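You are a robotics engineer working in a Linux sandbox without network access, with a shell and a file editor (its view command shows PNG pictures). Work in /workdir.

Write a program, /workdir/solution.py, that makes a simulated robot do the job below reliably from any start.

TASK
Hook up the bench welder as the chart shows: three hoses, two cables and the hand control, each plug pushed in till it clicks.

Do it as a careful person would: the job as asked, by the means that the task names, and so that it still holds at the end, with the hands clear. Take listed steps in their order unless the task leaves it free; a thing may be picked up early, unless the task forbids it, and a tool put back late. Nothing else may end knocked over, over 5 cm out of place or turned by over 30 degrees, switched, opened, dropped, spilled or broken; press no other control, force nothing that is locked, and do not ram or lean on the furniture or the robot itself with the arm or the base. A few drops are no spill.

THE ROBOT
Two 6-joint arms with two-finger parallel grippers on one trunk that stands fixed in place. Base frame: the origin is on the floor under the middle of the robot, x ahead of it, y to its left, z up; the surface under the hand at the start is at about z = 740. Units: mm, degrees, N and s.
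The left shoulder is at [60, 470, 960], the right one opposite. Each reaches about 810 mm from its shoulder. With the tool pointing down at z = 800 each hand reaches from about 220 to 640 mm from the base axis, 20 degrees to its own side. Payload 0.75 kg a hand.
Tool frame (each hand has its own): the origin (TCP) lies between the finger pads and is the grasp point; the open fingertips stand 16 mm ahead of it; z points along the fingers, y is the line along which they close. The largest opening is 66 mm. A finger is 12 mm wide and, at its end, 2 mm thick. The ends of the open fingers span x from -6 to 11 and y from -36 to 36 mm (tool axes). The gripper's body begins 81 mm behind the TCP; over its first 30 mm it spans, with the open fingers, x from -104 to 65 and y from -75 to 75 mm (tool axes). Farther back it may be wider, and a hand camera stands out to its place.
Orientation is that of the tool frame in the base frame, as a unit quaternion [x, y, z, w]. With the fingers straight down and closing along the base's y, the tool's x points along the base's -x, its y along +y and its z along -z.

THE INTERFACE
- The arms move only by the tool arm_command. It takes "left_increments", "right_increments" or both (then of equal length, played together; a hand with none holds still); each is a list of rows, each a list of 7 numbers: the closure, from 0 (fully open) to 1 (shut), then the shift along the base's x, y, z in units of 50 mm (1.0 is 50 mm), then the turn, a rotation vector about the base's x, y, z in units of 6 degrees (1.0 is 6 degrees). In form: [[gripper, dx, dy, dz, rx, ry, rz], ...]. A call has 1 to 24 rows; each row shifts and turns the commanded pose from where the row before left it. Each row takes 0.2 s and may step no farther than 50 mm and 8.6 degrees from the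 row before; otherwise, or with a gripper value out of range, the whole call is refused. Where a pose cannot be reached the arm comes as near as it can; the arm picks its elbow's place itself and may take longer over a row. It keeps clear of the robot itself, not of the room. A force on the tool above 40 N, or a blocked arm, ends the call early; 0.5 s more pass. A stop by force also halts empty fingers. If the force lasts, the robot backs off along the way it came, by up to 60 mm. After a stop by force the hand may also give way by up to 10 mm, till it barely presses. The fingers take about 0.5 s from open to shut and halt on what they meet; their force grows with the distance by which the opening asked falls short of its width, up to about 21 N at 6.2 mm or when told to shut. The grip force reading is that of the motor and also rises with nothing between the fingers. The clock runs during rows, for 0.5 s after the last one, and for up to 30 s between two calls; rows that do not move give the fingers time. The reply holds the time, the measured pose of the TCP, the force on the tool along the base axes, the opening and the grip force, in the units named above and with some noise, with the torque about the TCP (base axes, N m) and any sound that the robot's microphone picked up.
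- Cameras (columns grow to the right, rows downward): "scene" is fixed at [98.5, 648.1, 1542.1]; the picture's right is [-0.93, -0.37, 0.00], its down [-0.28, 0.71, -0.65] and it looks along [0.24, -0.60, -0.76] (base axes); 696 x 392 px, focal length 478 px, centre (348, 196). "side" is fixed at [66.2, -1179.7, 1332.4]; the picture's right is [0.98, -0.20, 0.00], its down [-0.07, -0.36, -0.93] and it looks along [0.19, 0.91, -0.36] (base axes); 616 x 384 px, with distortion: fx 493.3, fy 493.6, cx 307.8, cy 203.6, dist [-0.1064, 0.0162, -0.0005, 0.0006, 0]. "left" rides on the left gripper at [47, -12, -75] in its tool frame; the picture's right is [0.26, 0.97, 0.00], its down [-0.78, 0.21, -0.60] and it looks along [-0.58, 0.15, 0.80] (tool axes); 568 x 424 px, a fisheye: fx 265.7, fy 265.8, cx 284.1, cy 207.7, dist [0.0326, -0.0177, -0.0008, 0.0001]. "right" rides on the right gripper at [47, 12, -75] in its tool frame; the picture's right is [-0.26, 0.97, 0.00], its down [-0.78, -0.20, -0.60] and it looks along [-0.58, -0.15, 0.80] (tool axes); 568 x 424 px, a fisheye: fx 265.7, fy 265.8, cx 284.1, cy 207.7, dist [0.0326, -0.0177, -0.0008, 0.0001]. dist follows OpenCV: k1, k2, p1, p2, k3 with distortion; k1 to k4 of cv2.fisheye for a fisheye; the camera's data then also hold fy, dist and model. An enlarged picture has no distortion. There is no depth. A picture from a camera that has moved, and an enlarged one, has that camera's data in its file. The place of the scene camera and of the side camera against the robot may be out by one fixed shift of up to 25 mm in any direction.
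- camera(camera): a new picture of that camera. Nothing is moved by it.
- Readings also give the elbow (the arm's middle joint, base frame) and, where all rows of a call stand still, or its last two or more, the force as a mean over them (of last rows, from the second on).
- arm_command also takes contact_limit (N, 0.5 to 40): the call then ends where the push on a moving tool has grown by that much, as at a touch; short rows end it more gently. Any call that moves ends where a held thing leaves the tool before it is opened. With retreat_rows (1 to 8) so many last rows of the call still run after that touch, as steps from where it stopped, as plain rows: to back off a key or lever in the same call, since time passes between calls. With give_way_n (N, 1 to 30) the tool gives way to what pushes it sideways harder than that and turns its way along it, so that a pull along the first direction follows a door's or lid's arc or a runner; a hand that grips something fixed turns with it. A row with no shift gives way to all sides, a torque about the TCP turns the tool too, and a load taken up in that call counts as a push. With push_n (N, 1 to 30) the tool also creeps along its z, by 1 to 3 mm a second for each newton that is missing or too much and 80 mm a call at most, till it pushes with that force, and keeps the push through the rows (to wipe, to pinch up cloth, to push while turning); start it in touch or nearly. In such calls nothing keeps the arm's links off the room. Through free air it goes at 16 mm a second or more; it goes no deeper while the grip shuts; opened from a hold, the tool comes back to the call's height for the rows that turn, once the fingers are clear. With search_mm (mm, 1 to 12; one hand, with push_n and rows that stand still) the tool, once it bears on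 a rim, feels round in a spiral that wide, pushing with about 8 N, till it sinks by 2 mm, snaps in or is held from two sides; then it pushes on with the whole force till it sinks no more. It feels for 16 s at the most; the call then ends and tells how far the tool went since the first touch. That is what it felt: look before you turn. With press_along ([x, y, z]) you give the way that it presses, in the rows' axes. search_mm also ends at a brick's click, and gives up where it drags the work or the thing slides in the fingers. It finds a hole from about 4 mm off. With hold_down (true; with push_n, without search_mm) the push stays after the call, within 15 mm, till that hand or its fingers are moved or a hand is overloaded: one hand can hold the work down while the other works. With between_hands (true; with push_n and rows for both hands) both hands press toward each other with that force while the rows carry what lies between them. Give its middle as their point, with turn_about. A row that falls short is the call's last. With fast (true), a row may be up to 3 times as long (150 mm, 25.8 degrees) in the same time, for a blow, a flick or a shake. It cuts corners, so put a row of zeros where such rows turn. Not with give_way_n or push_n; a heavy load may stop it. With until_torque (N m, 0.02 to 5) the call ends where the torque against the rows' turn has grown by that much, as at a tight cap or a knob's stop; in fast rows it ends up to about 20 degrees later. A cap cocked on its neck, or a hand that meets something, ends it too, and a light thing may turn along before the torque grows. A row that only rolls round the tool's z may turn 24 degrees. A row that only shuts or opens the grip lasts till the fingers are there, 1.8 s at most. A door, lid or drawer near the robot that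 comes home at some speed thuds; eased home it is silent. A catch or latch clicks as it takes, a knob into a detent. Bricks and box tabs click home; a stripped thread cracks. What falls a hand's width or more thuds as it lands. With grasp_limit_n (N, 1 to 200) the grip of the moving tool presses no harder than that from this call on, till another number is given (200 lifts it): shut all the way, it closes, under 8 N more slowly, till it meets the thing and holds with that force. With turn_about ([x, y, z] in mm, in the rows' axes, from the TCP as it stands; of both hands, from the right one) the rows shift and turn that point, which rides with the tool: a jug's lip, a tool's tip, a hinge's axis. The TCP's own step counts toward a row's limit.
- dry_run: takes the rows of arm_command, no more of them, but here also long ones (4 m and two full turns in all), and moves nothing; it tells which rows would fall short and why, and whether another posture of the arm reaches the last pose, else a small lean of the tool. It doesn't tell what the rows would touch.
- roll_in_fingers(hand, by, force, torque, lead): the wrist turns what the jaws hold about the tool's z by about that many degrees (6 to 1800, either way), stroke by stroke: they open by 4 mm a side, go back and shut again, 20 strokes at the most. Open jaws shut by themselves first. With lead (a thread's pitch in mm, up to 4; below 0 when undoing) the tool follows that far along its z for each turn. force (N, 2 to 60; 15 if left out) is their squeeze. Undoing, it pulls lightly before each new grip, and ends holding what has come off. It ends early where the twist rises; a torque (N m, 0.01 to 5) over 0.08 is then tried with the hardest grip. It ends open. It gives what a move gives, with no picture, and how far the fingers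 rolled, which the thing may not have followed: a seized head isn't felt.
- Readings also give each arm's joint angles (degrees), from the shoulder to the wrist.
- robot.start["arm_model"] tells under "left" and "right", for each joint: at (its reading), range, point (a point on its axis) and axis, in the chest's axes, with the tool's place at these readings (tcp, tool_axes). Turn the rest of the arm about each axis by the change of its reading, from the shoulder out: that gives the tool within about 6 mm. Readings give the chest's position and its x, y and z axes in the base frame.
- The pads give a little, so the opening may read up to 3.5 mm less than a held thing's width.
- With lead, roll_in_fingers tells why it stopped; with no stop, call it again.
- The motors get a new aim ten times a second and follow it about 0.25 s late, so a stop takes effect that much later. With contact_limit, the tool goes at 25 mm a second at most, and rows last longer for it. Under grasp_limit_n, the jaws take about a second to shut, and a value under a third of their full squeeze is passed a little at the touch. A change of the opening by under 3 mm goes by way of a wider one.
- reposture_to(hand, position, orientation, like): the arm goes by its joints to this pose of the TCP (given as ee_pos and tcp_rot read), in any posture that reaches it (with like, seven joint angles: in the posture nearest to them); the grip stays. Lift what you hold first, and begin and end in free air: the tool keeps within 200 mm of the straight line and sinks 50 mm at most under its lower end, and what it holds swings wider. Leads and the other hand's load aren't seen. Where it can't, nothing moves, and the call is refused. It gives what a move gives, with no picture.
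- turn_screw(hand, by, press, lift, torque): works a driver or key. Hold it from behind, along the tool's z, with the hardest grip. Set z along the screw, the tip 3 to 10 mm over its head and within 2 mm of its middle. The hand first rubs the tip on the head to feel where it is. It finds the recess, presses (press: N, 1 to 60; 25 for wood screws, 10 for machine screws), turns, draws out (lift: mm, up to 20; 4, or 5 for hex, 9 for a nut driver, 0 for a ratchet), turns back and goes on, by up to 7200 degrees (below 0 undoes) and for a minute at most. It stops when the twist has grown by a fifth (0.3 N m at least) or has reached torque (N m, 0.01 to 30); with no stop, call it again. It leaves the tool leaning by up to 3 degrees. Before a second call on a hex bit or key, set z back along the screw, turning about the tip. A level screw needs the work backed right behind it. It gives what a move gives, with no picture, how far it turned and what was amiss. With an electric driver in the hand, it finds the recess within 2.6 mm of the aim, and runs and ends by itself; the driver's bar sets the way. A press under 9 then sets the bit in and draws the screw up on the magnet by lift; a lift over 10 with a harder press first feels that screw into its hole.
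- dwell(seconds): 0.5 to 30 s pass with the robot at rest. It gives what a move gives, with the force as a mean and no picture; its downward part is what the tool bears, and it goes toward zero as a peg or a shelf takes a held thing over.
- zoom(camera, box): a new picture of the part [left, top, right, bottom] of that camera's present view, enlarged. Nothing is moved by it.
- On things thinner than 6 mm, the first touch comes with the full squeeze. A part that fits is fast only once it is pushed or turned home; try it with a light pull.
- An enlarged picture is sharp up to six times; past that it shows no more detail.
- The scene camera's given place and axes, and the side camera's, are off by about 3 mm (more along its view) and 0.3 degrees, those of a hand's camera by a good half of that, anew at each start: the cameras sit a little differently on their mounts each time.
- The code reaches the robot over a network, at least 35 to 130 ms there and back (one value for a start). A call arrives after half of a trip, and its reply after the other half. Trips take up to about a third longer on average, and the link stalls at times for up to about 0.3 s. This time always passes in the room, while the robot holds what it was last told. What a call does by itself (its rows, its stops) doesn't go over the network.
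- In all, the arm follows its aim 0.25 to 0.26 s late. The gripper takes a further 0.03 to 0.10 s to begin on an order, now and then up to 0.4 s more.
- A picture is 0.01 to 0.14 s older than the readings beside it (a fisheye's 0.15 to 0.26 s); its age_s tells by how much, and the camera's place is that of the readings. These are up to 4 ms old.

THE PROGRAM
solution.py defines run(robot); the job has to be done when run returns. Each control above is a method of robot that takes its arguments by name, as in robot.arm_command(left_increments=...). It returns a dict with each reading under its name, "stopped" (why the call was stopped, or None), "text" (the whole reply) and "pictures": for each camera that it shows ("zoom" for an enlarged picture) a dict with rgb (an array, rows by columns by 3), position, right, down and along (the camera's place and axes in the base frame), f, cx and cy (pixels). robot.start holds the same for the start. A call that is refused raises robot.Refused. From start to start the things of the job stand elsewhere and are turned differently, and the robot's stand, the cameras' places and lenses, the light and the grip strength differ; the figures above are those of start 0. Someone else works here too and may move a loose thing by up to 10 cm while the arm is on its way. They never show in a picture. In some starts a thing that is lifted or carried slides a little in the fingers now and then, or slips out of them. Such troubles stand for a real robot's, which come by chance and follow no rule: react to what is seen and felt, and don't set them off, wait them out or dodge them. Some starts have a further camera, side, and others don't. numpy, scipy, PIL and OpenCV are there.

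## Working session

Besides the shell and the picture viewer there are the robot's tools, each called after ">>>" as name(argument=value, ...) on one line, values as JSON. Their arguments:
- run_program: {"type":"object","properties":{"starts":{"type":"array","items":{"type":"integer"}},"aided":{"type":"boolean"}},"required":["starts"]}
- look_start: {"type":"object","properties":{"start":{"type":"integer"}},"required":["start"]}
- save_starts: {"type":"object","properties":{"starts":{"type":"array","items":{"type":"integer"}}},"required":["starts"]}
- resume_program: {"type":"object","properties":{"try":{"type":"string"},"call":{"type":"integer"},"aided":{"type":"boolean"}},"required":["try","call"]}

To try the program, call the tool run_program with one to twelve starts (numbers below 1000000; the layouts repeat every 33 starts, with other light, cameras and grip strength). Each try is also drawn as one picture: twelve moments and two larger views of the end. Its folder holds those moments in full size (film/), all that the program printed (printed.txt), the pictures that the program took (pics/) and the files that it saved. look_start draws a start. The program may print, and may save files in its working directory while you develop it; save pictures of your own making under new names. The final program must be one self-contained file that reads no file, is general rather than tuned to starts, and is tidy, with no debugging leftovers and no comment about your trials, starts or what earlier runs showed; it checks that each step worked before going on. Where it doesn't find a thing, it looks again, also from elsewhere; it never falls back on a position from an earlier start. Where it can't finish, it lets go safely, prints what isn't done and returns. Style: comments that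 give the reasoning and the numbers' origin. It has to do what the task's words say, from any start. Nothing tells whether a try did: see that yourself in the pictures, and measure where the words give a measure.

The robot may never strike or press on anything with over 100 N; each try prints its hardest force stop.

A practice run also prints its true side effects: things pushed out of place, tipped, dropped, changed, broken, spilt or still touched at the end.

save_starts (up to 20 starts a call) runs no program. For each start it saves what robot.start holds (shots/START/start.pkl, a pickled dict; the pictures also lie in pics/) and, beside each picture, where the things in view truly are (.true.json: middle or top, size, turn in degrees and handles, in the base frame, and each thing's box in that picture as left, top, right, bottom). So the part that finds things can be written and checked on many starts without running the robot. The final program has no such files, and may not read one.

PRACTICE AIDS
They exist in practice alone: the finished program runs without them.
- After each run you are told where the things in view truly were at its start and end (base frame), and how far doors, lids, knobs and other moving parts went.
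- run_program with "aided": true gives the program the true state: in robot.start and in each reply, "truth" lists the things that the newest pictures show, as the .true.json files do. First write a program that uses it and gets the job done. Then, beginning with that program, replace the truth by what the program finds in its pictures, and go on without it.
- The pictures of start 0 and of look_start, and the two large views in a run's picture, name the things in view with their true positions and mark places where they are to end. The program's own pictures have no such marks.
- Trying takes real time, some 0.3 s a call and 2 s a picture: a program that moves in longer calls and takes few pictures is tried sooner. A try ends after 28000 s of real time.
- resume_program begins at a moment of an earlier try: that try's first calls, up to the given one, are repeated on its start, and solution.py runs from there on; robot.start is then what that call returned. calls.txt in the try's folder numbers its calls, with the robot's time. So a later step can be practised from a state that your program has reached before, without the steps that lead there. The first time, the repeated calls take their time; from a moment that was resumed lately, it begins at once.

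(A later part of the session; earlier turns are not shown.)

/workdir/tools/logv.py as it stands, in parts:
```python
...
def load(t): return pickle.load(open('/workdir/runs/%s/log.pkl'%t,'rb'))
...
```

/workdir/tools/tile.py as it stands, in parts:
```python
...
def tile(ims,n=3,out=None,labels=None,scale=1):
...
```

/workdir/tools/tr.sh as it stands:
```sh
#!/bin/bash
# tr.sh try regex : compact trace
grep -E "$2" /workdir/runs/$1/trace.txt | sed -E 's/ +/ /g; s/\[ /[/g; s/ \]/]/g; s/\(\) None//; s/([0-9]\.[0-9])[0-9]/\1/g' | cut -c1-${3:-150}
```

```bash
cd /workdir; tools/tr.sh 029_start22 '=====|SETBACK|OVER|inspect|plug |close' 150 | head -90
```

```text
c29 p11 ===== blue SUPPLY try 0 [489.2 389.8 795.]
c32 p12 plug blue [411.8 282.5 747.2] 17.5 -4.7 score 1.5 support 0.8
c32 p12 plug blue [385.0 397.0 747.8] 10.2 0.5 score 1.4 support 0.7
c32 p12 plug red [433.7 465.9 745.8] 0.0 0.5 score 1.3 support 0.6
c34 p13 close blue [382.8 397.6 749.1] 10.2 -0.3 support 0.8
c61 p16 inspect blue SUPPLY [0.4 -0.0 -0.1] 0.8 hole [-0.7 -0.8 1.5] empty False DONE
c61 p16 ===== blue COLD try 0 [514.2 268.1 795.]
c63 p17 plug blue [448.4 249.5 744.6] -13.5 -7.5 score 0.9 support 0.5
c63 p17 plug red [482.4 482.0 747.4] -58.0 2.7 score 0.8 support 0.3
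c65 p18 close blue [440.5 251.4 748.7] -13.0 -11.0 support 0.8
c90 p21 inspect blue COLD [-0.6 0.1 -0.5] 0.7 hole [-1.2 -1.4 2.1] empty False DONE
c90 p21 ===== red RETURN try 0 [488.1 451.8 795.]
c94 p23 plug red [503.7 174.9 746.2] 2.6 0.8 score 1.4 support 0.7
c100 p26 SETBACK the plug was not found
c103 p26 ===== red HOT try 0 [514.9 208.1 795.]
c106 p27 plug red [504.4 176.2 745.4] 3.5 0.8 score 1.1 support 0.8
c129 p32 close red [504.4 176.2 745.4] 3.5 0.8 support 0.0
c129 p32 SETBACK the plug is no longer where it lay
c134 p32 ===== red RETURN try 1 [488.1 451.8 795.]
c137 p33 inspect red RETURN [-9.9 -0.2 2.8] 0.1 hole [4.1 5.7 0.5] empty False OPEN
c187 p45 SETBACK the plug was not found
c192 p45 ===== red HOT try 1 [514.9 208.1 795.]
c196 p46 inspect red HOT [-8.9 -0.1 3.7] 0.2 hole [1.7 2.6 2.3] empty False OPEN
c202 p48 plug red [491.3 485.8 747.7] 60.9 -0.5 score 1.1 support 0.3
c218 p52 plug red [486.1 487.9 748.5] 57.1 2.7 score 0.8 support 0.2
c230 p55 plug red [496.5 480.3 745.5] 47.5 -4.6 score 1.0 support 0.2
c235 p56 plug red [484.7 482.9 748.4] 62.8 4.4 score 1.3 support 0.3
c242 p58 SETBACK the plug was not found
c245 p58 ===== red RETURN try 2 [488.1 451.8 795.]
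c250 p59 inspect red RETURN [0. 0. 0.] 0.0 hole [0. 0. 0.] empty False OPEN
c260 p62 plug red [491.0 488.6 747.0] 60.1 3.2 score 0.9 support 0.3
c263 p63 plug red [485.6 485.0 748.1] 69.3 1.4 score 1.4 support 0.3
c266 p64 plug red [490.9 488.4 747.9] 57.4 -1.5 score 1.2 support 0.4
c266 p64 SETBACK the plug lies out of reach
c269 p64 ===== red HOT try 2 [514.9 208.1 795.]
c272 p65 inspect red HOT [-7.8 -0.0 -3.5] 0.2 hole [-0.0 0.1 1.6] empty False OPEN
c286 p69 plug red [504.0 174.0 746.8] 4.0 0.4 score 1.0 support 0.4
c292 p70 SETBACK the arm was stopped
c295 p70 ===== red RETURN try 3 [488.1 451.8 795.]
c297 p71 inspect red RETURN [-5.6 0.1 -1.8] 0.1 hole [-0.7 -0.8 1.8] empty True OPEN
c299 p72 plug red [486.3 487.1 746.9] -50.6 0.3 score 0.9 support 0.4
c301 p73 plug red [462.3 338.6 746.9] 29.6 -3.6 score 1.1 support 0.5
c303 p74 plug red [396.4 345.5 745.5] 135.9 -1.8 score 0.9 support 0.4
c305 p75 plug red [460.1 327.6 746.1] 15.6 0.6 score 1.3 support 0.7
c305 p75 plug red [391.8 345.1 746.8] 127.8 -12.1 score 0.9 support 0.5
c310 p77 close red [457.0 329.6 749.4] 15.3 -0.4 support 0.5
c365 p85 inspect red RETURN [-1.1 -0.0 -0.3] 0.6 hole [-0.8 -0.9 1.6] empty False DONE
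c365 p85 ===== red HOT try 3 [514.9 208.1 795.]
c367 p86 inspect red HOT [-11.4 -0.1 -0.1] 0.1 hole [-0.3 -1.0 1.8] empty True OPEN
c377 p91 plug red [468.9 555.8 745.5] 152.9 -1.2 score 0.7 support 0.2
c383 p94 plug red [495.4 528.2 748.9] 144.0 -3.5 score 0.8 support 0.3
c385 p95 plug red [478.1 520.1 748.5] 147.2 -0.3 score 0.7 support 0.3
c389 p97 SETBACK the plug was not found
c392 p97 ===== green GAS try 0 [516.2 88.1 795.]
c394 p98 plug green [441.8 59.2 746.5] 15.5 0.5 score 1.1 support 0.7
c394 p98 plug green [472.5 -51.6 746.1] 16.9 1.2 score 1.0 support 0.7
c394 p98 plug black [419.3 136.5 750.1] -23.3 1.1 score 1.5 support 0.7
c396 p99 close green [440.5 58.9 747.6] 15.1 -0.0 support 0.7
c422 p102 inspect green GAS [-0.2 -0.1 -0.0] 0.7 hole [-0.4 -1.3 1.5] empty False DONE
c422 p102 ===== green GAS try 0 [526.9 -19.1 795.]
c425 p103 plug green [470.6 -54.1 745.3] -25.1 0.0 score 1.4 support 0.6
c425 p103 plug black [349.3 -72.8 746.2] -17.5 1.3 score 1.4 support 0.9
c427 p104 close green [469.0 -54.3 746.6] -25.0 -0.9 support 0.8
c465 p109 inspect green GAS [-0.2 0.0 0.2] 0.7 hole [-0.5 -0.8 -0.3] empty False DONE
c465 p109 ===== black POWER try 0 [515.5 148.1 795.]
c468 p110 plug black [418.8 135.7 749.9] -22.7 0.4 score 1.5 support 0.8
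c471 p111 plug black [349.8 -71.7 745.4] -17.9 0.9 score 1.4 support 0.8
c474 p112 close black [418.9 136.2 749.9] -22.9 0.8 support 0.6
c499 p115 inspect black POWER [0.3 0.2 -0.5] 0.7 hole [-0.5 -1.4 1.4] empty False DONE
c499 p115 ===== black MINUS try 0 [525.0 -77.0 795.]
c502 p116 plug black [347.0 -80.4 749.2] -26.1 -0.2 score 1.4 support 0.7
c504 p117 close black [345.2 -80.6 750.7] -26.3 -0.2 support 0.7
c529 p120 inspect black MINUS [0.4 -0.0 -0.4] 0.7 hole [-0.6 -0.8 -0.4] empty False DONE
c529 p120 ===== yellow PLUS try 0 [521.0 -193.0 795.]
c531 p121 plug yellow [361.1 -219.0 749.6] 32.8 -0.1 score 1.5 support 0.6
c531 p121 plug yellow [435.6 -335.9 749.9] 33.3 0.6 score 1.5 support 0.7
c531 p121 plug grey [459.4 -132.9 748.1] -9.0 0.9 score 1.4 support 0.6
c533 p122 close yellow [361.6 -217.2 750.0] 32.9 -0.1 support 0.8
c560 p125 inspect yellow PLUS [1.3 0.1 -0.8] 0.7 hole [-0.9 -0.6 -0.3] empty False DONE
c560 p125 ===== yellow WORK try 0 [519.1 -335.9 795.]
c562 p126 plug yellow [440.8 -353.5 749.9] -27.2 -0.2 score 1.4 support 0.6
c564 p127 close yellow [440.6 -353.8 750.0] -27.3 -0.2 support 0.7
c591 p130 inspect yellow WORK [0.7 -0.0 -1.0] 0.7 hole [0.2 -1.0 -0.1] empty False DONE
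c591 p130 ===== grey REMOTE try 0 [523.0 -135.0 795.]
c593 p131 plug grey [459.4 -132.7 748.1] -8.1 0.9 score 1.4 support 0.5
c595 p132 close grey [458.6 -133.2 748.1] -8.1 0.1 support 0.7
c621 p135 inspect grey REMOTE [0.1 0.3 0.2] 0.6 hole [-0.8 -0.9 -0.6] empty False DONE
c623 p136 inspect yellow WORK [0.9 -0.0 -1.1] 0.7 hole [0.0 -0.8 -0.3] empty False DONE
c625 p137 inspect yellow PLUS [1.4 0.1 -0.7] 0.7 hole [-1.0 -1.0 -0.3] empty False DONE
c627 p138 inspect grey REMOTE [0.4 0.4 -0.] 0.6 hole [-0.7 -0.7 -0.2] empty False DONE
```

```bash
cd /workdir; ls shots | tr '\n' ' '; ls shots/22 shots/22/pics; cat tools/tile.py; cat tools/pics.py; cat tools/lib.py; ls runs/029_start22 | grep -v '^d[0-9]' ; ls runs/029_start22/film
```

```text
0 1 10 11 12 13 14 15 16 17 18 19 2 20 21 22 23 24 25 26 27 28 29 3 30 31 32 4 5 6 7 8 9 shots/22:
pics
start.pkl

shots/22/pics:
000_left.json
000_left.png
000_left.true.json
000_right.json
000_right.png
000_right.true.json
000_scene.json
000_scene.png
000_scene.true.json
000_side.json
000_side.png
000_side.true.json
import sys, cv2, numpy as np, os
def tile(ims,n=3,out=None,labels=None,scale=1):
    if scale!=1: ims=[cv2.resize(i,None,fx=scale,fy=scale,interpolation=cv2.INTER_AREA if scale<1 else cv2.INTER_CUBIC) for i in ims]
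    H=max(i.shape[0] for i in ims);W=max(i.shape[1] for i in ims)
    n=min(n,len(ims))
    o=np.zeros((H*((len(ims)+n-1)//n),W*n,3),np.uint8)
    for k,i in enumerate(ims):
        i=i.copy()
        if labels: cv2.putText(i,str(labels[k]),(5,18),0,0.6,(0,255,255),2)
        o[(k//n)*H:(k//n)*H+i.shape[0],(k%n)*W:(k%n)*W+i.shape[1]]=i
    if out: cv2.imwrite(out,o)
    return o
if __name__=='__main__':
    fs=sys.argv[3:]
    tile([cv2.imread(f) for f in fs],int(sys.argv[2]),sys.argv[1],[os.path.basename(f)[:-4] for f in fs])
import sys,cv2
sys.path.insert(0,'/workdir/tools')
from tile import tile
import glob
d=glob.glob(f'/workdir/runs/*{sys.argv[1]}')[0]; ids=[]
for a in sys.argv[2].split(','):
    ids+=list(range(int(a.split('-')[0]),int(a.split('-')[-1])+1))
ims=[(i,cv2.imread(f'{d}/d{i:03d}.jpg')) for i in ids]; ims=[x for x in ims if x[1] is not None]
n=int(sys.argv[3]) if len(sys.argv)>3 else 5
tile([x[1] for x in ims],n,'/workdir/v/a.png',[x[0] for x in ims],min(1,1500/568/min(n,len(ims))))
import sys,glob,pickle,re
_src=''.join(open(f).read() for f in sorted(glob.glob('/workdir/src/[a-w]_*.py')))
exec(compile(_src,'/tmp/_all.py','exec')); open('/tmp/_all.py','w').write(_src)
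np.set_printoptions(precision=2,suppress=True,linewidth=220)
from tile import tile
def u8(v): return np.ascontiguousarray(v.rgb[...,::-1].clip(0,255).astype(np.uint8))
def dots(im,px,col=(0,255,255),r=1):
    for p in px.reshape(-1,2):
        if np.abs(p).max()<5000: cv2.circle(im,(int(p[0]*8),int(p[1]*8)),int(8*r),col,-1,cv2.LINE_AA,3)
    return im
def scat(x,y,label='',size=300):
    im=np.full((size,size,3),255,np.uint8); lo=np.array([min(x.min(),0),min(y.min(),0)]); hi=np.array([max(x.max(),0),max(y.max(),0)])
    f=lambda a,b:(int(10+(a-lo[0])/(hi[0]-lo[0])*(size-20)),int(size-10-(b-lo[1])/(hi[1]-lo[1])*(size-20)))
    cv2.line(im,f(0,lo[1]),f(0,hi[1]),(200,200,200)); cv2.line(im,f(lo[0],0),f(hi[0],0),(200,200,200))
    for a,b in zip(x,y): cv2.circle(im,f(a,b),1,(200,0,0),-1)
    cv2.putText(im,f'{label} x {lo[0]:.1f}..{hi[0]:.1f} y {lo[1]:.1f}..{hi[1]:.1f}',(3,12),0,.42,(0,0,0)); return im
calls.txt
film
film.png
log.pkl
pics
printed.txt
solution.py
trace.txt
00_0s.png
01_51s.png
02_91s.png
03_147s.png
04_247s.png
05_393s.png
06_547s.png
07_756s.png
08_932s.png
09_1148s.png
10_1345s.png
11_1620s.png
```

```bash
cd /workdir/tools; python3 - <<'E'
from lib import *
# top-down rectified scene picture of each layout
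def rect(s,cam='scene',step=1.6):
    p=pickle.load(open(f'/workdir/shots/{s}/start.pkl','rb'))['pictures'][cam]
    X,Y=np.meshgrid(np.arange(560,60,-step),np.arange(680,-480,-step),indexing='ij')
    P=np.dstack([X,Y,np.full_like(X,744)])
    c=(P-np.array(p['position']))@np.c_[p['right'],p['down'],p['along']]
    px=np.float32(np.array([p['cx'],p['cy']])-.5+p['f']*c[...,:2]/c[...,2:])
    return cv2.remap(np.ascontiguousarray(p['rgb'][...,::-1]),px,None,cv2.INTER_CUBIC)
ims=[rect(s) for s in range(33)]
tile(ims[:12],2,'/workdir/v/a.png',list(range(12)))
tile(ims[12:24],2,'/workdir/v/b.png',list(range(12,24)))
tile(ims[24:],2,'/workdir/v/c.png',list(range(24,33)))
E
```

```text
(no output)
```

View /workdir/v/b.png

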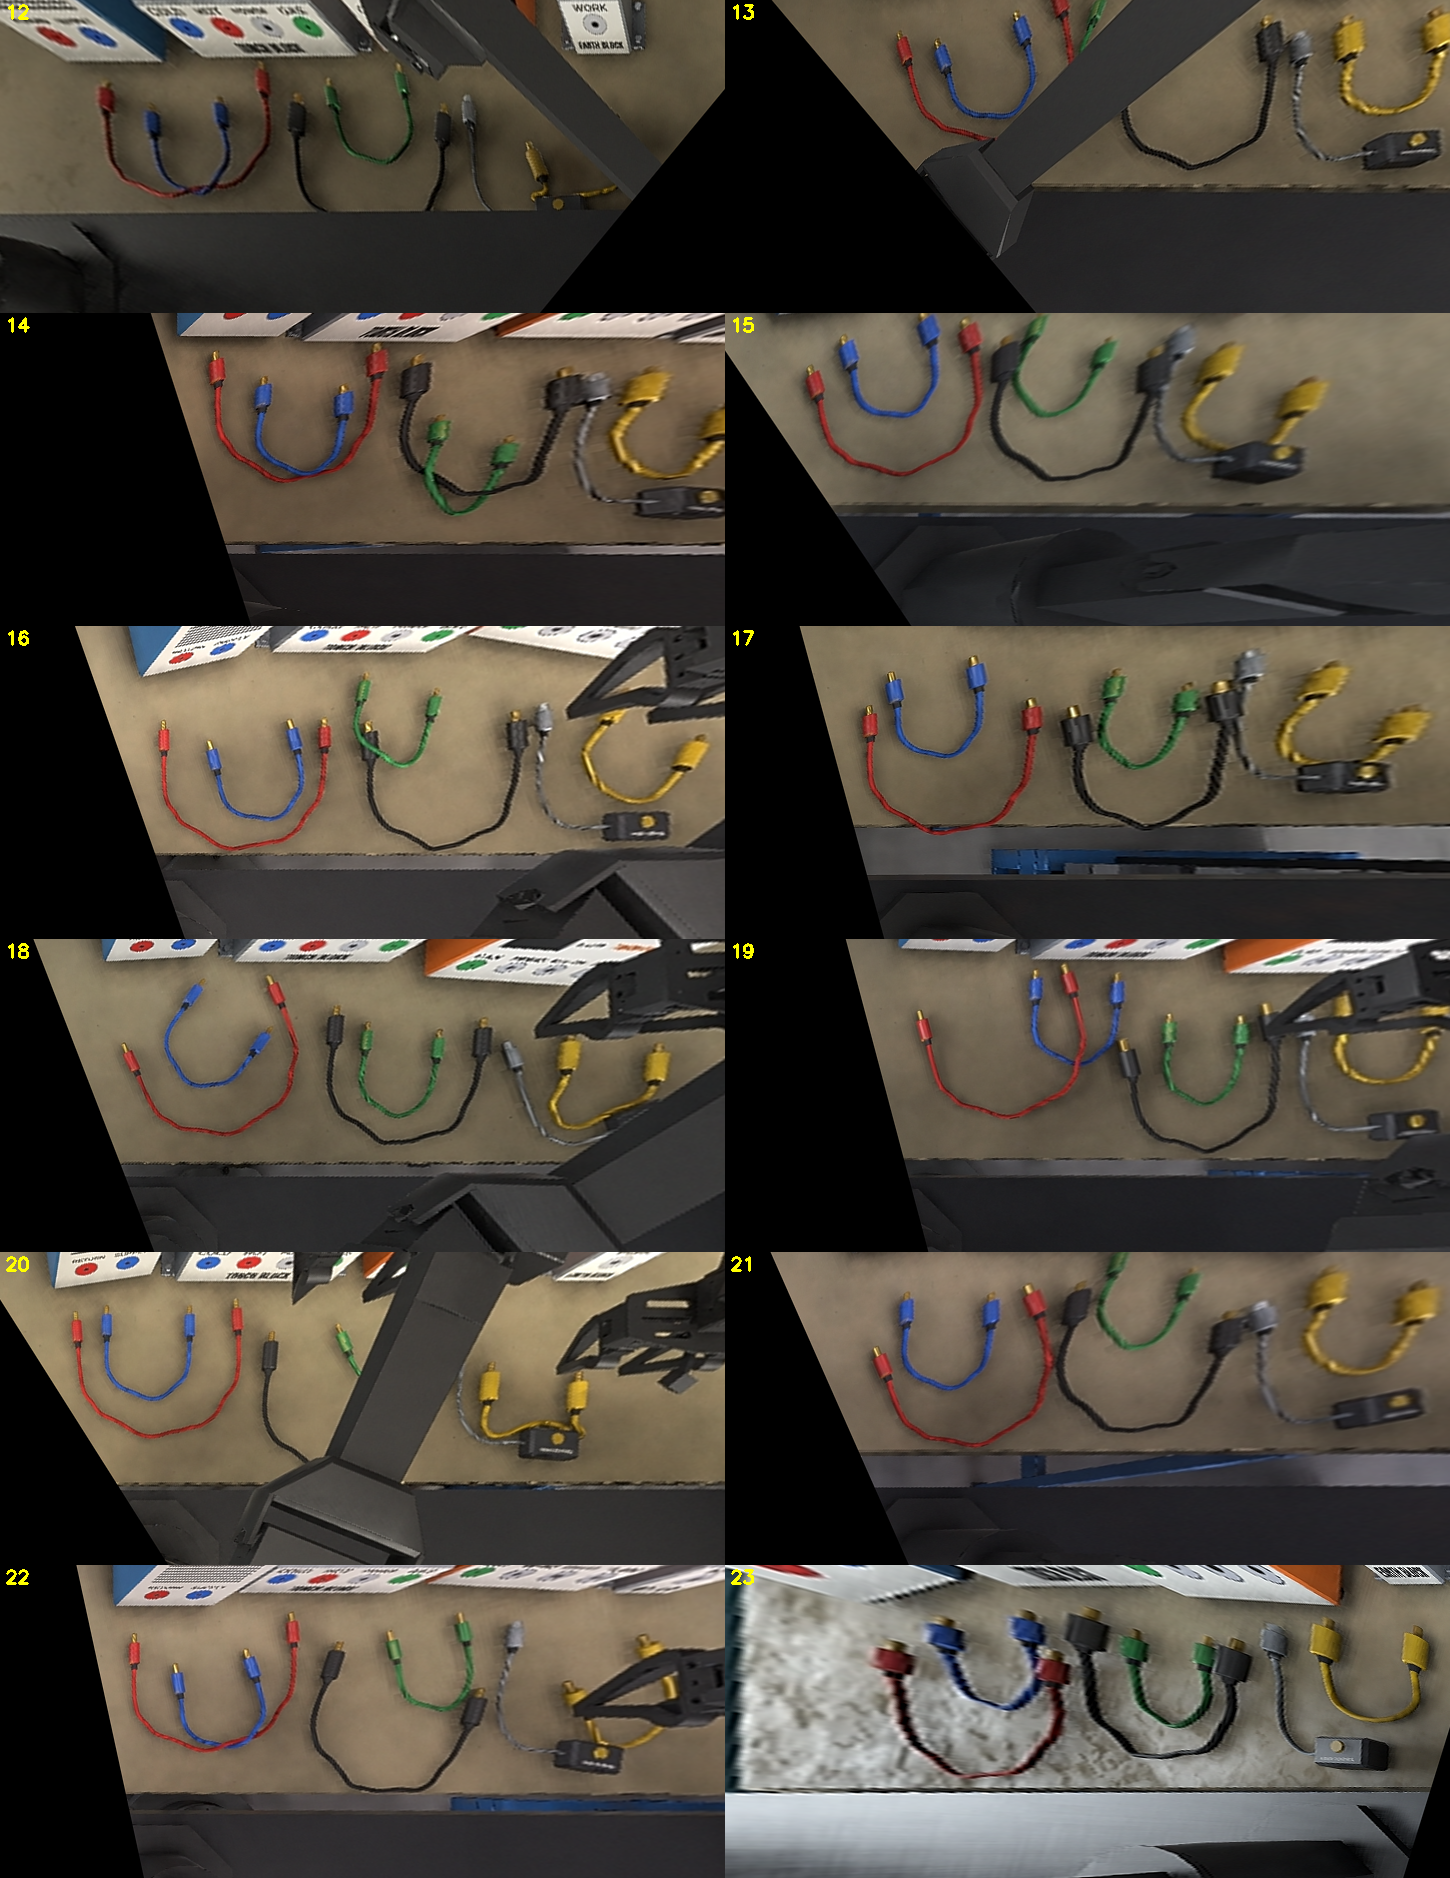

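View /workdir/v/a.png

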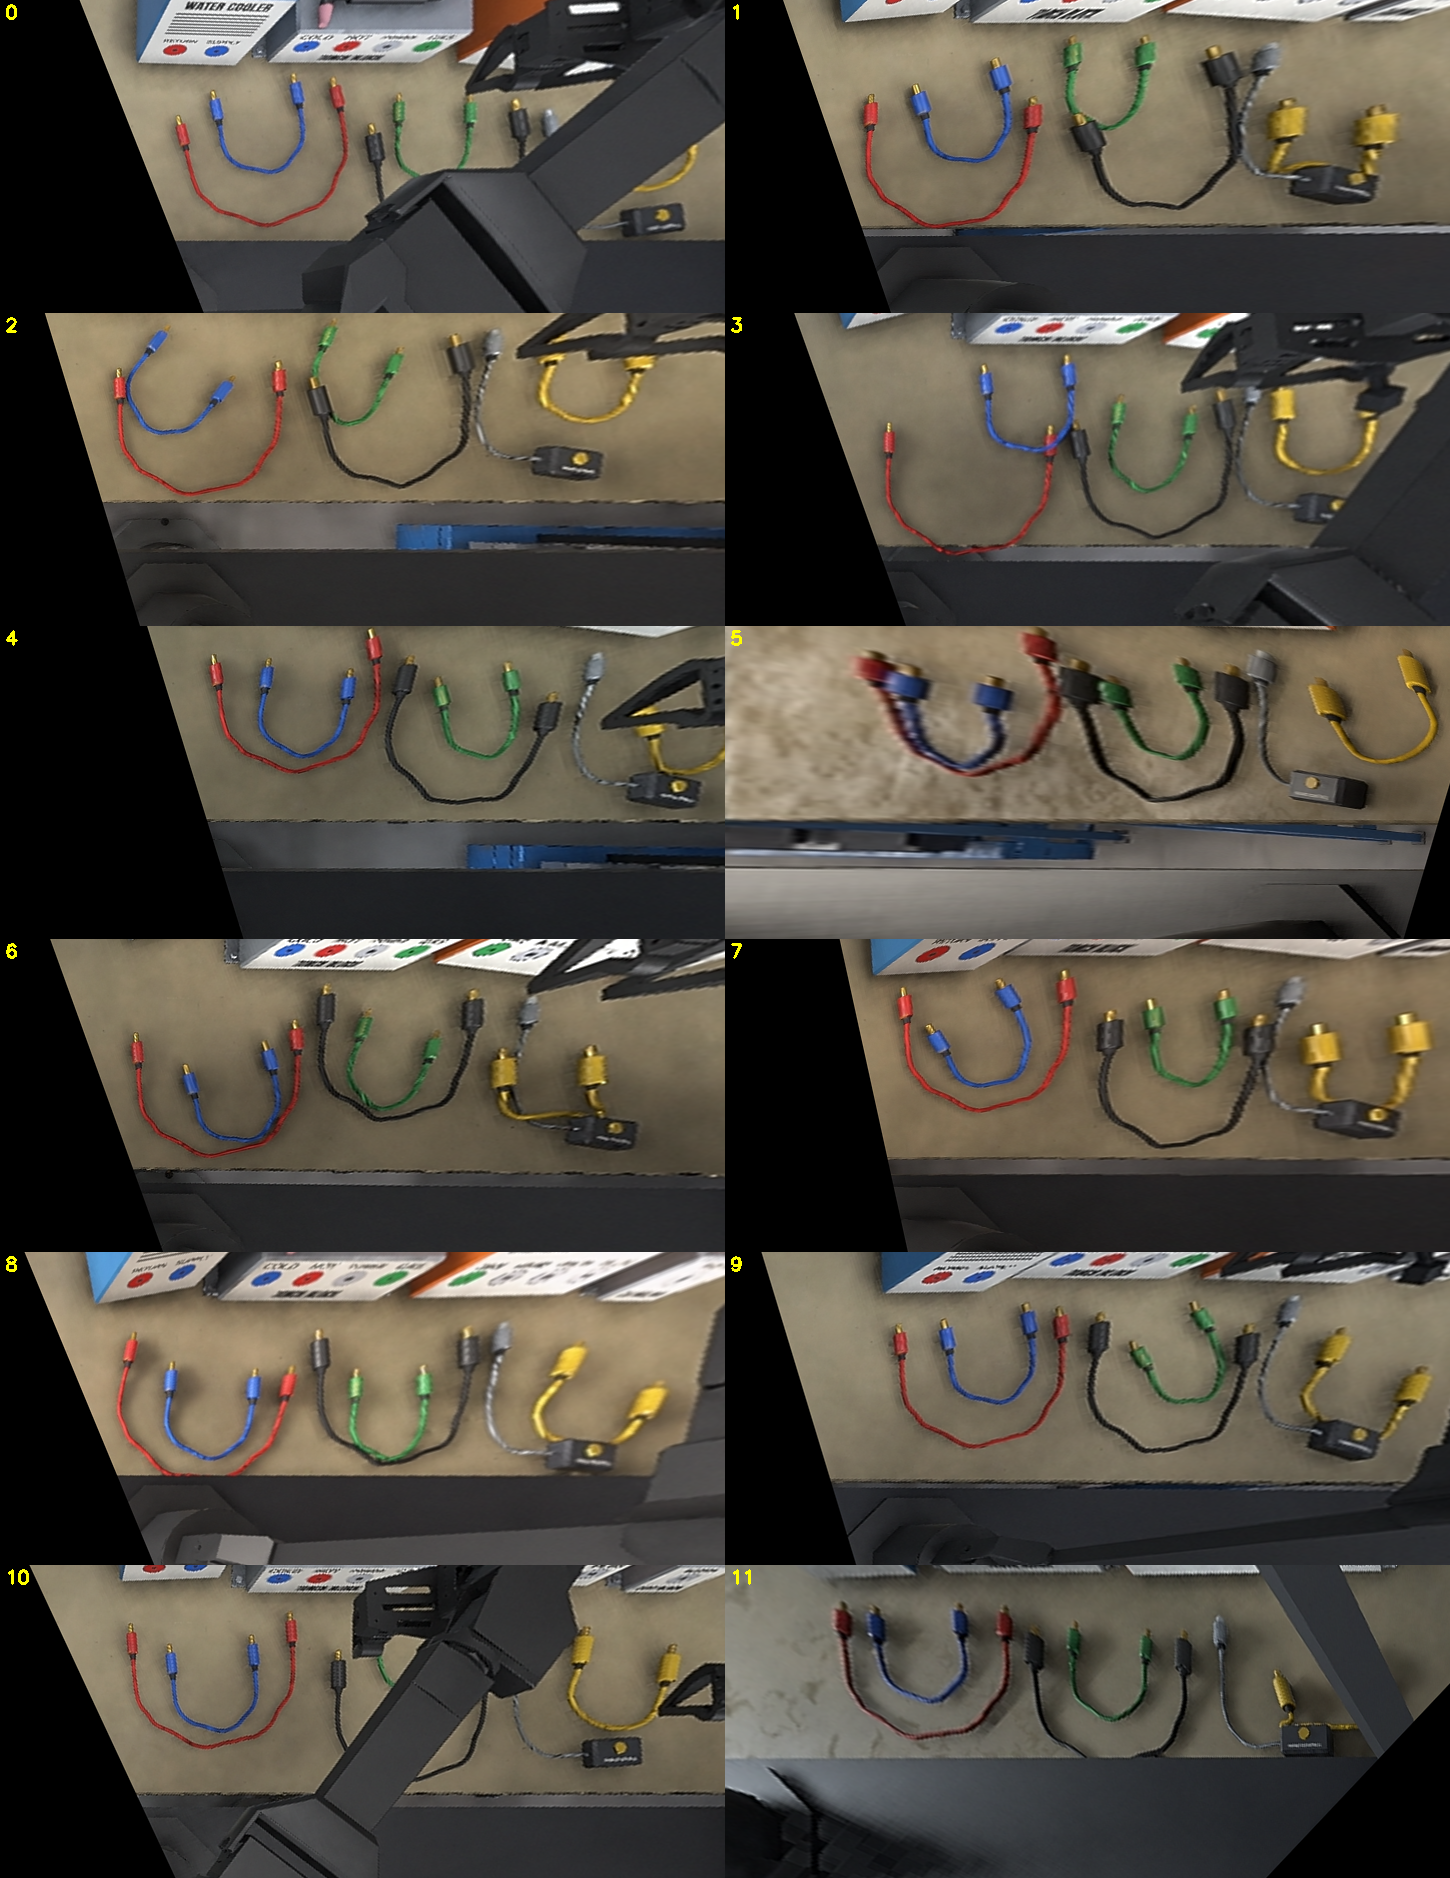

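View /workdir/v/c.png

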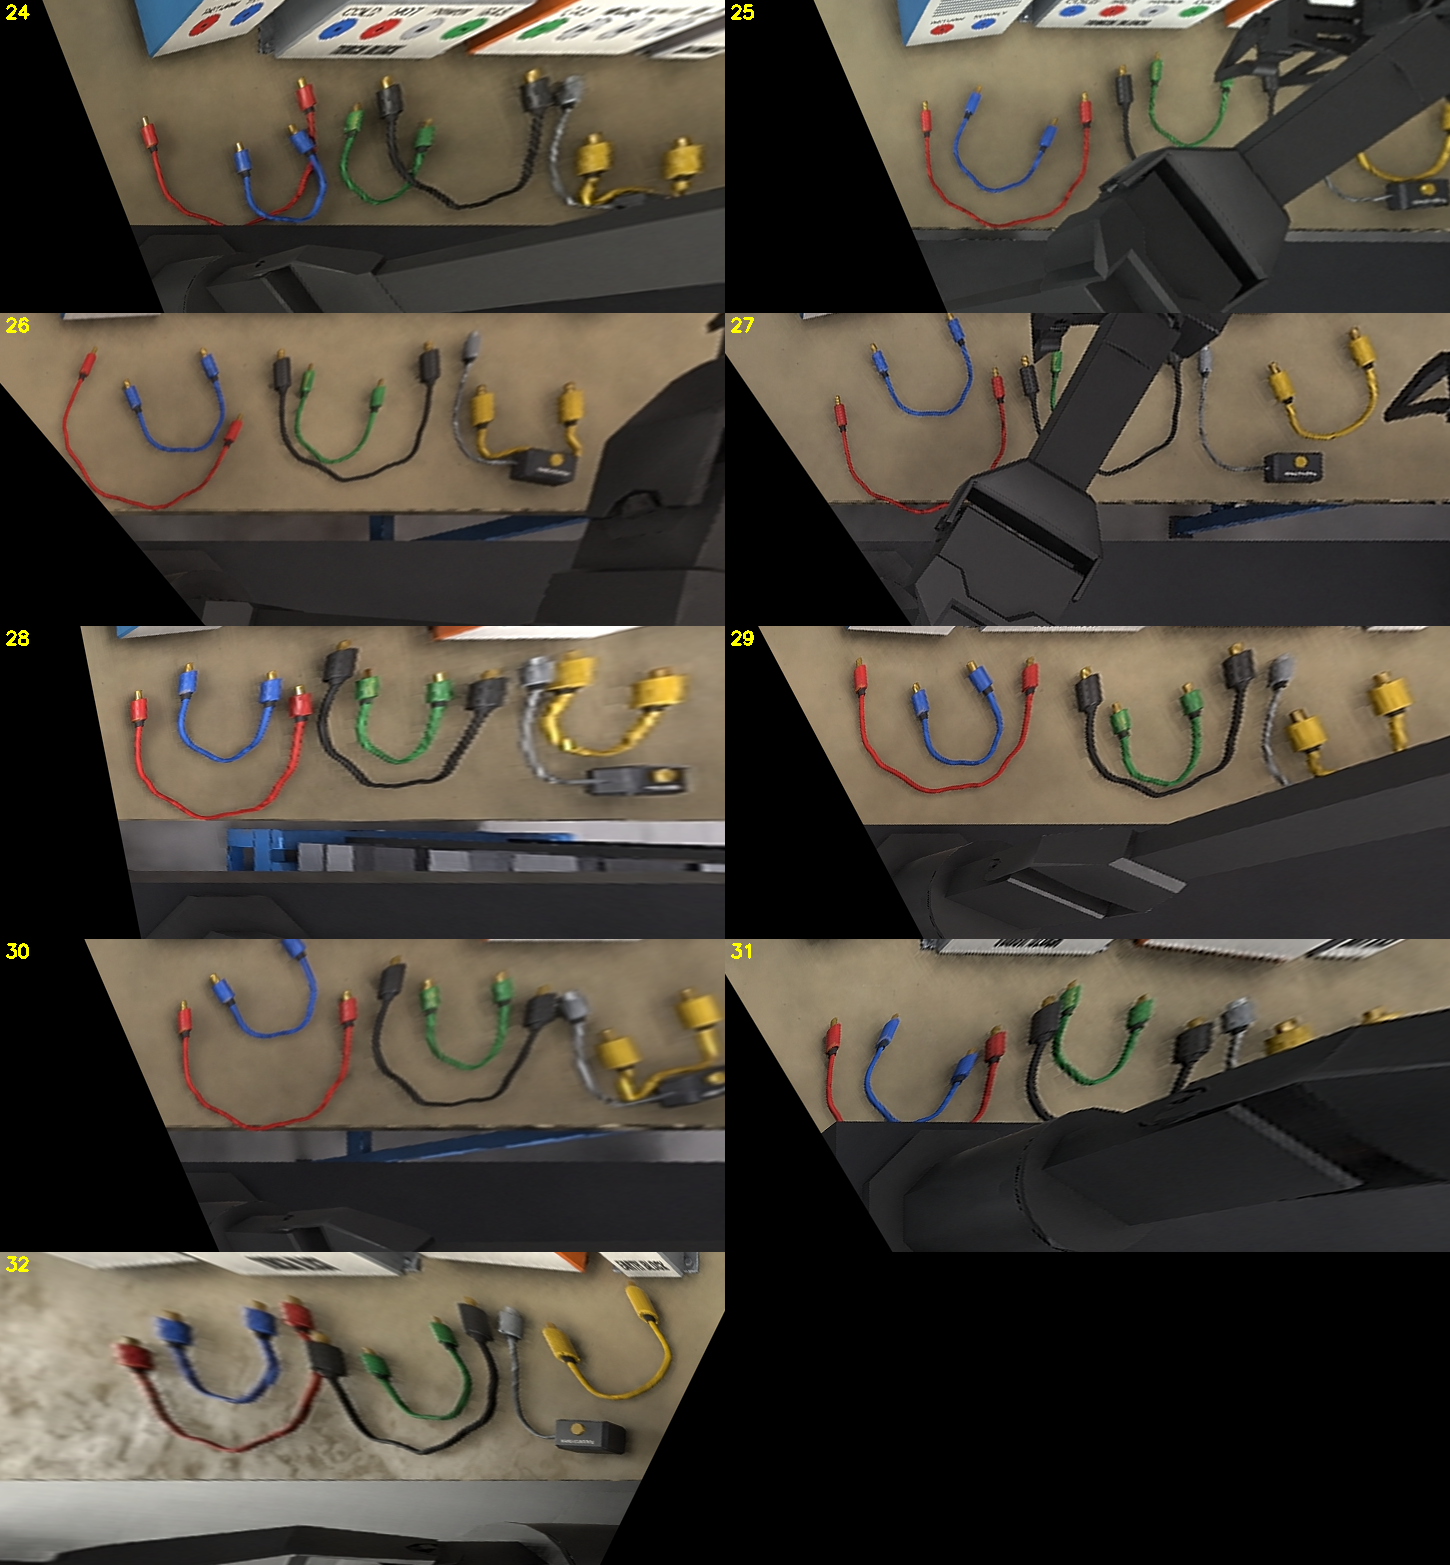

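```bash
cd /workdir; python3 tools/pics.py 029_start22 12,16-27 4; python3 tools/tile.py v/b.png 2 runs/029_start22/film/0[1-4]*.png
```

```text
(no output)
```

View /workdir/v/a.png

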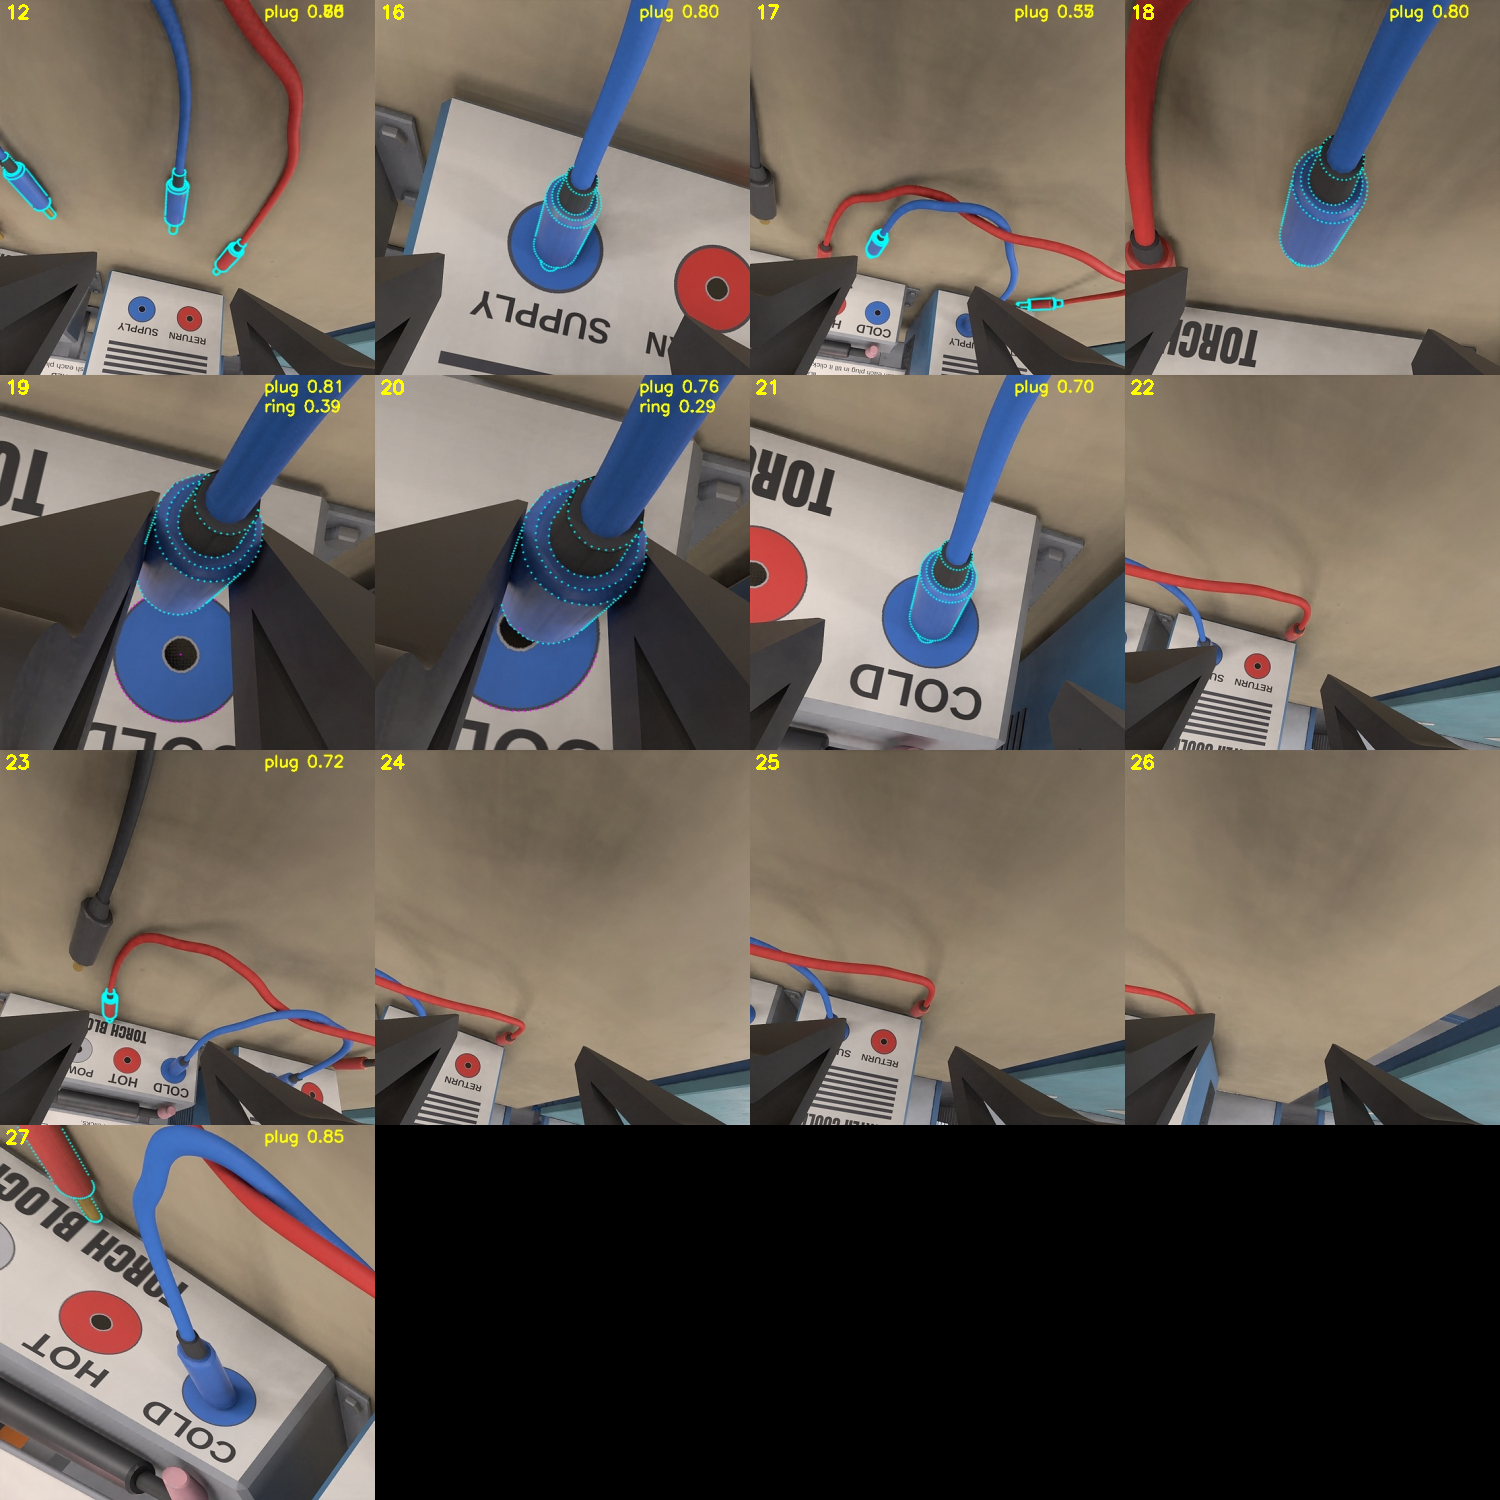

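```bash
cd /workdir; ls v | head -50; ls runs/003_start0/pics | head -40; python3 -c "
import json
for t in json.load(open('shots/22/pics/000_scene.true.json')) if isinstance(json.load(open('shots/22/pics/000_scene.true.json')),list) else json.load(open('shots/22/pics/000_scene.true.json'))['things']: print(str(t)[:200])
" | head -40
```

```text
a.png
b.png
c.png
m_left_0.png
m_right_0.png
m_scene_0.png
m_scene_21.png
m_scene_9.png
000_left.json
000_left.png
000_right.json
000_right.png
000_scene.json
000_scene.png
000_side.json
000_side.png
001_zoom.json
001_zoom.png
006_right.json
006_right.png
007_zoom.json
007_zoom.png
009_zoom.json
009_zoom.png
010_zoom.json
010_zoom.png
011_zoom.json
011_zoom.png
012_zoom.json
012_zoom.png
015_zoom.json
015_zoom.png
016_zoom.json
016_zoom.png
{'name': 'blue hose', 'centre': [311.0, 319.0, 748.0], 'corners': [[376.0, 272.0, 752.0], [351.0, 390.0, 748.0], [288.0, 362.0, 743.0], [314.0, 267.0, 753.0]], 'top_z': 753.0, 'box': [332, 264, 383, 3
{'name': 'blue plug', 'centre': [378.0, 394.0, 748.0], 'size': [16.0, 16.0, 57.0], 'yaw': -81.0, 'tilt': 90, 'foot_top_z': [740.0, 756.0], 'box': [300, 318, 332, 328]}
{'name': 'blue plug', 'centre': [402.0, 279.0, 749.0], 'size': [16.0, 16.0, 57.0], 'yaw': -74.0, 'tilt': 84, 'foot_top_z': [737.0, 761.0], 'box': [305, 262, 334, 272]}
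{'name': 'red hose', 'centre': [325.0, 331.0, 746.0], 'corners': [[431.0, 211.0, 748.0], [397.0, 463.0, 748.0], [297.0, 432.0, 747.0], [311.0, 244.0, 743.0]], 'top_z': 753.0, 'box': [294, 237, 383, 36
{'name': 'red plug', 'centre': [425.0, 463.0, 748.0], 'size': [16.0, 16.0, 57.0], 'yaw': -90.0, 'tilt': 90, 'foot_top_z': [739.0, 757.0], 'box': [261, 348, 295, 362]}
{'name': 'red plug', 'centre': [459.0, 214.0, 748.0], 'size': [16.0, 16.0, 57.0], 'yaw': -85.0, 'tilt': 90, 'foot_top_z': [740.0, 756.0], 'box': [287, 233, 315, 242]}
{'name': 'green hose', 'centre': [371.0, -19.0, 744.0], 'corners': [[434.0, -61.0, 747.0], [406.0, 48.0, 747.0], [349.0, 22.0, 743.0], [359.0, -60.0, 743.0]], 'top_z': 747.0, 'box': [343, 152, 381, 18
{'name': 'green plug', 'centre': [431.0, 55.0, 747.0], 'size': [15.0, 15.0, 55.0], 'yaw': -75.0, 'tilt': 90, 'foot_top_z': [740.0, 755.0], 'box': [320, 183, 344, 189]}
{'name': 'green plug', 'centre': [460.0, -54.0, 747.0], 'size': [15.0, 15.0, 55.0], 'yaw': -75.0, 'tilt': 90, 'foot_top_z': [740.0, 755.0], 'box': [320, 150, 343, 157]}
{'name': 'black cable', 'centre': [259.0, 80.0, 744.0], 'corners': [[375.0, 163.0, 751.0], [277.0, 172.0, 744.0], [212.0, 0.0, 744.0], [302.0, -57.0, 751.0]], 'top_z': 751.0, 'box': [346, 160, 434, 23
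{'name': 'black plug', 'centre': [407.0, 152.0, 751.0], 'size': [22.0, 22.0, 69.0], 'yaw': -108.0, 'tilt': 90, 'foot_top_z': [740.0, 762.0], 'box': [318, 210, 347, 227]}
{'name': 'black plug', 'centre': [334.0, -67.0, 751.0], 'size': [22.0, 22.0, 69.0], 'yaw': -108.0, 'tilt': 90, 'foot_top_z': [740.0, 762.0], 'box': [370, 150, 397, 164]}
{'name': 'yellow cable', 'centre': [315.0, -331.0, 745.0], 'corners': [[392.0, -364.0, 751.0], [319.0, -246.0, 751.0], [278.0, -285.0, 744.0], [339.0, -384.0, 744.0]], 'top_z': 751.0, 'box': [381, 86,
{'name': 'yellow plug', 'centre': [348.0, -229.0, 751.0], 'size': [22.0, 22.0, 69.0], 'yaw': -58.0, 'tilt': 90, 'foot_top_z': [740.0, 762.0], 'box': [375, 113, 400, 122]}
{'name': 'yellow plug', 'centre': [421.0, -346.0, 751.0], 'size': [22.0, 22.0, 69.0], 'yaw': -58.0, 'tilt': 90, 'foot_top_z': [740.0, 762.0], 'box': [357, 86, 370, 95]}
{'name': 'grey lead', 'centre': [326.0, -138.0, 745.0], 'corners': [[423.0, -129.0, 749.0], [423.0, -129.0, 749.0], [275.0, -151.0, 743.0], [265.0, -203.0, 752.0]], 'top_z': 753.0, 'box': [352, 125, 4
```

```bash
cd /workdir; python3 tools/tile.py v/b.png 3 runs/003_start0/pics/0{01,07,09,10,11,12}_zoom.png; python3 -c "
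import cv2; i=cv2.imread('/workdir/v/b.png'); print(i.shape); cv2.imwrite('/workdir/v/b.png',cv2.resize(i,None,fx=.7,fy=.7,interpolation=cv2.INTER_AREA))"
```

```text
(1136, 2088, 3)
```

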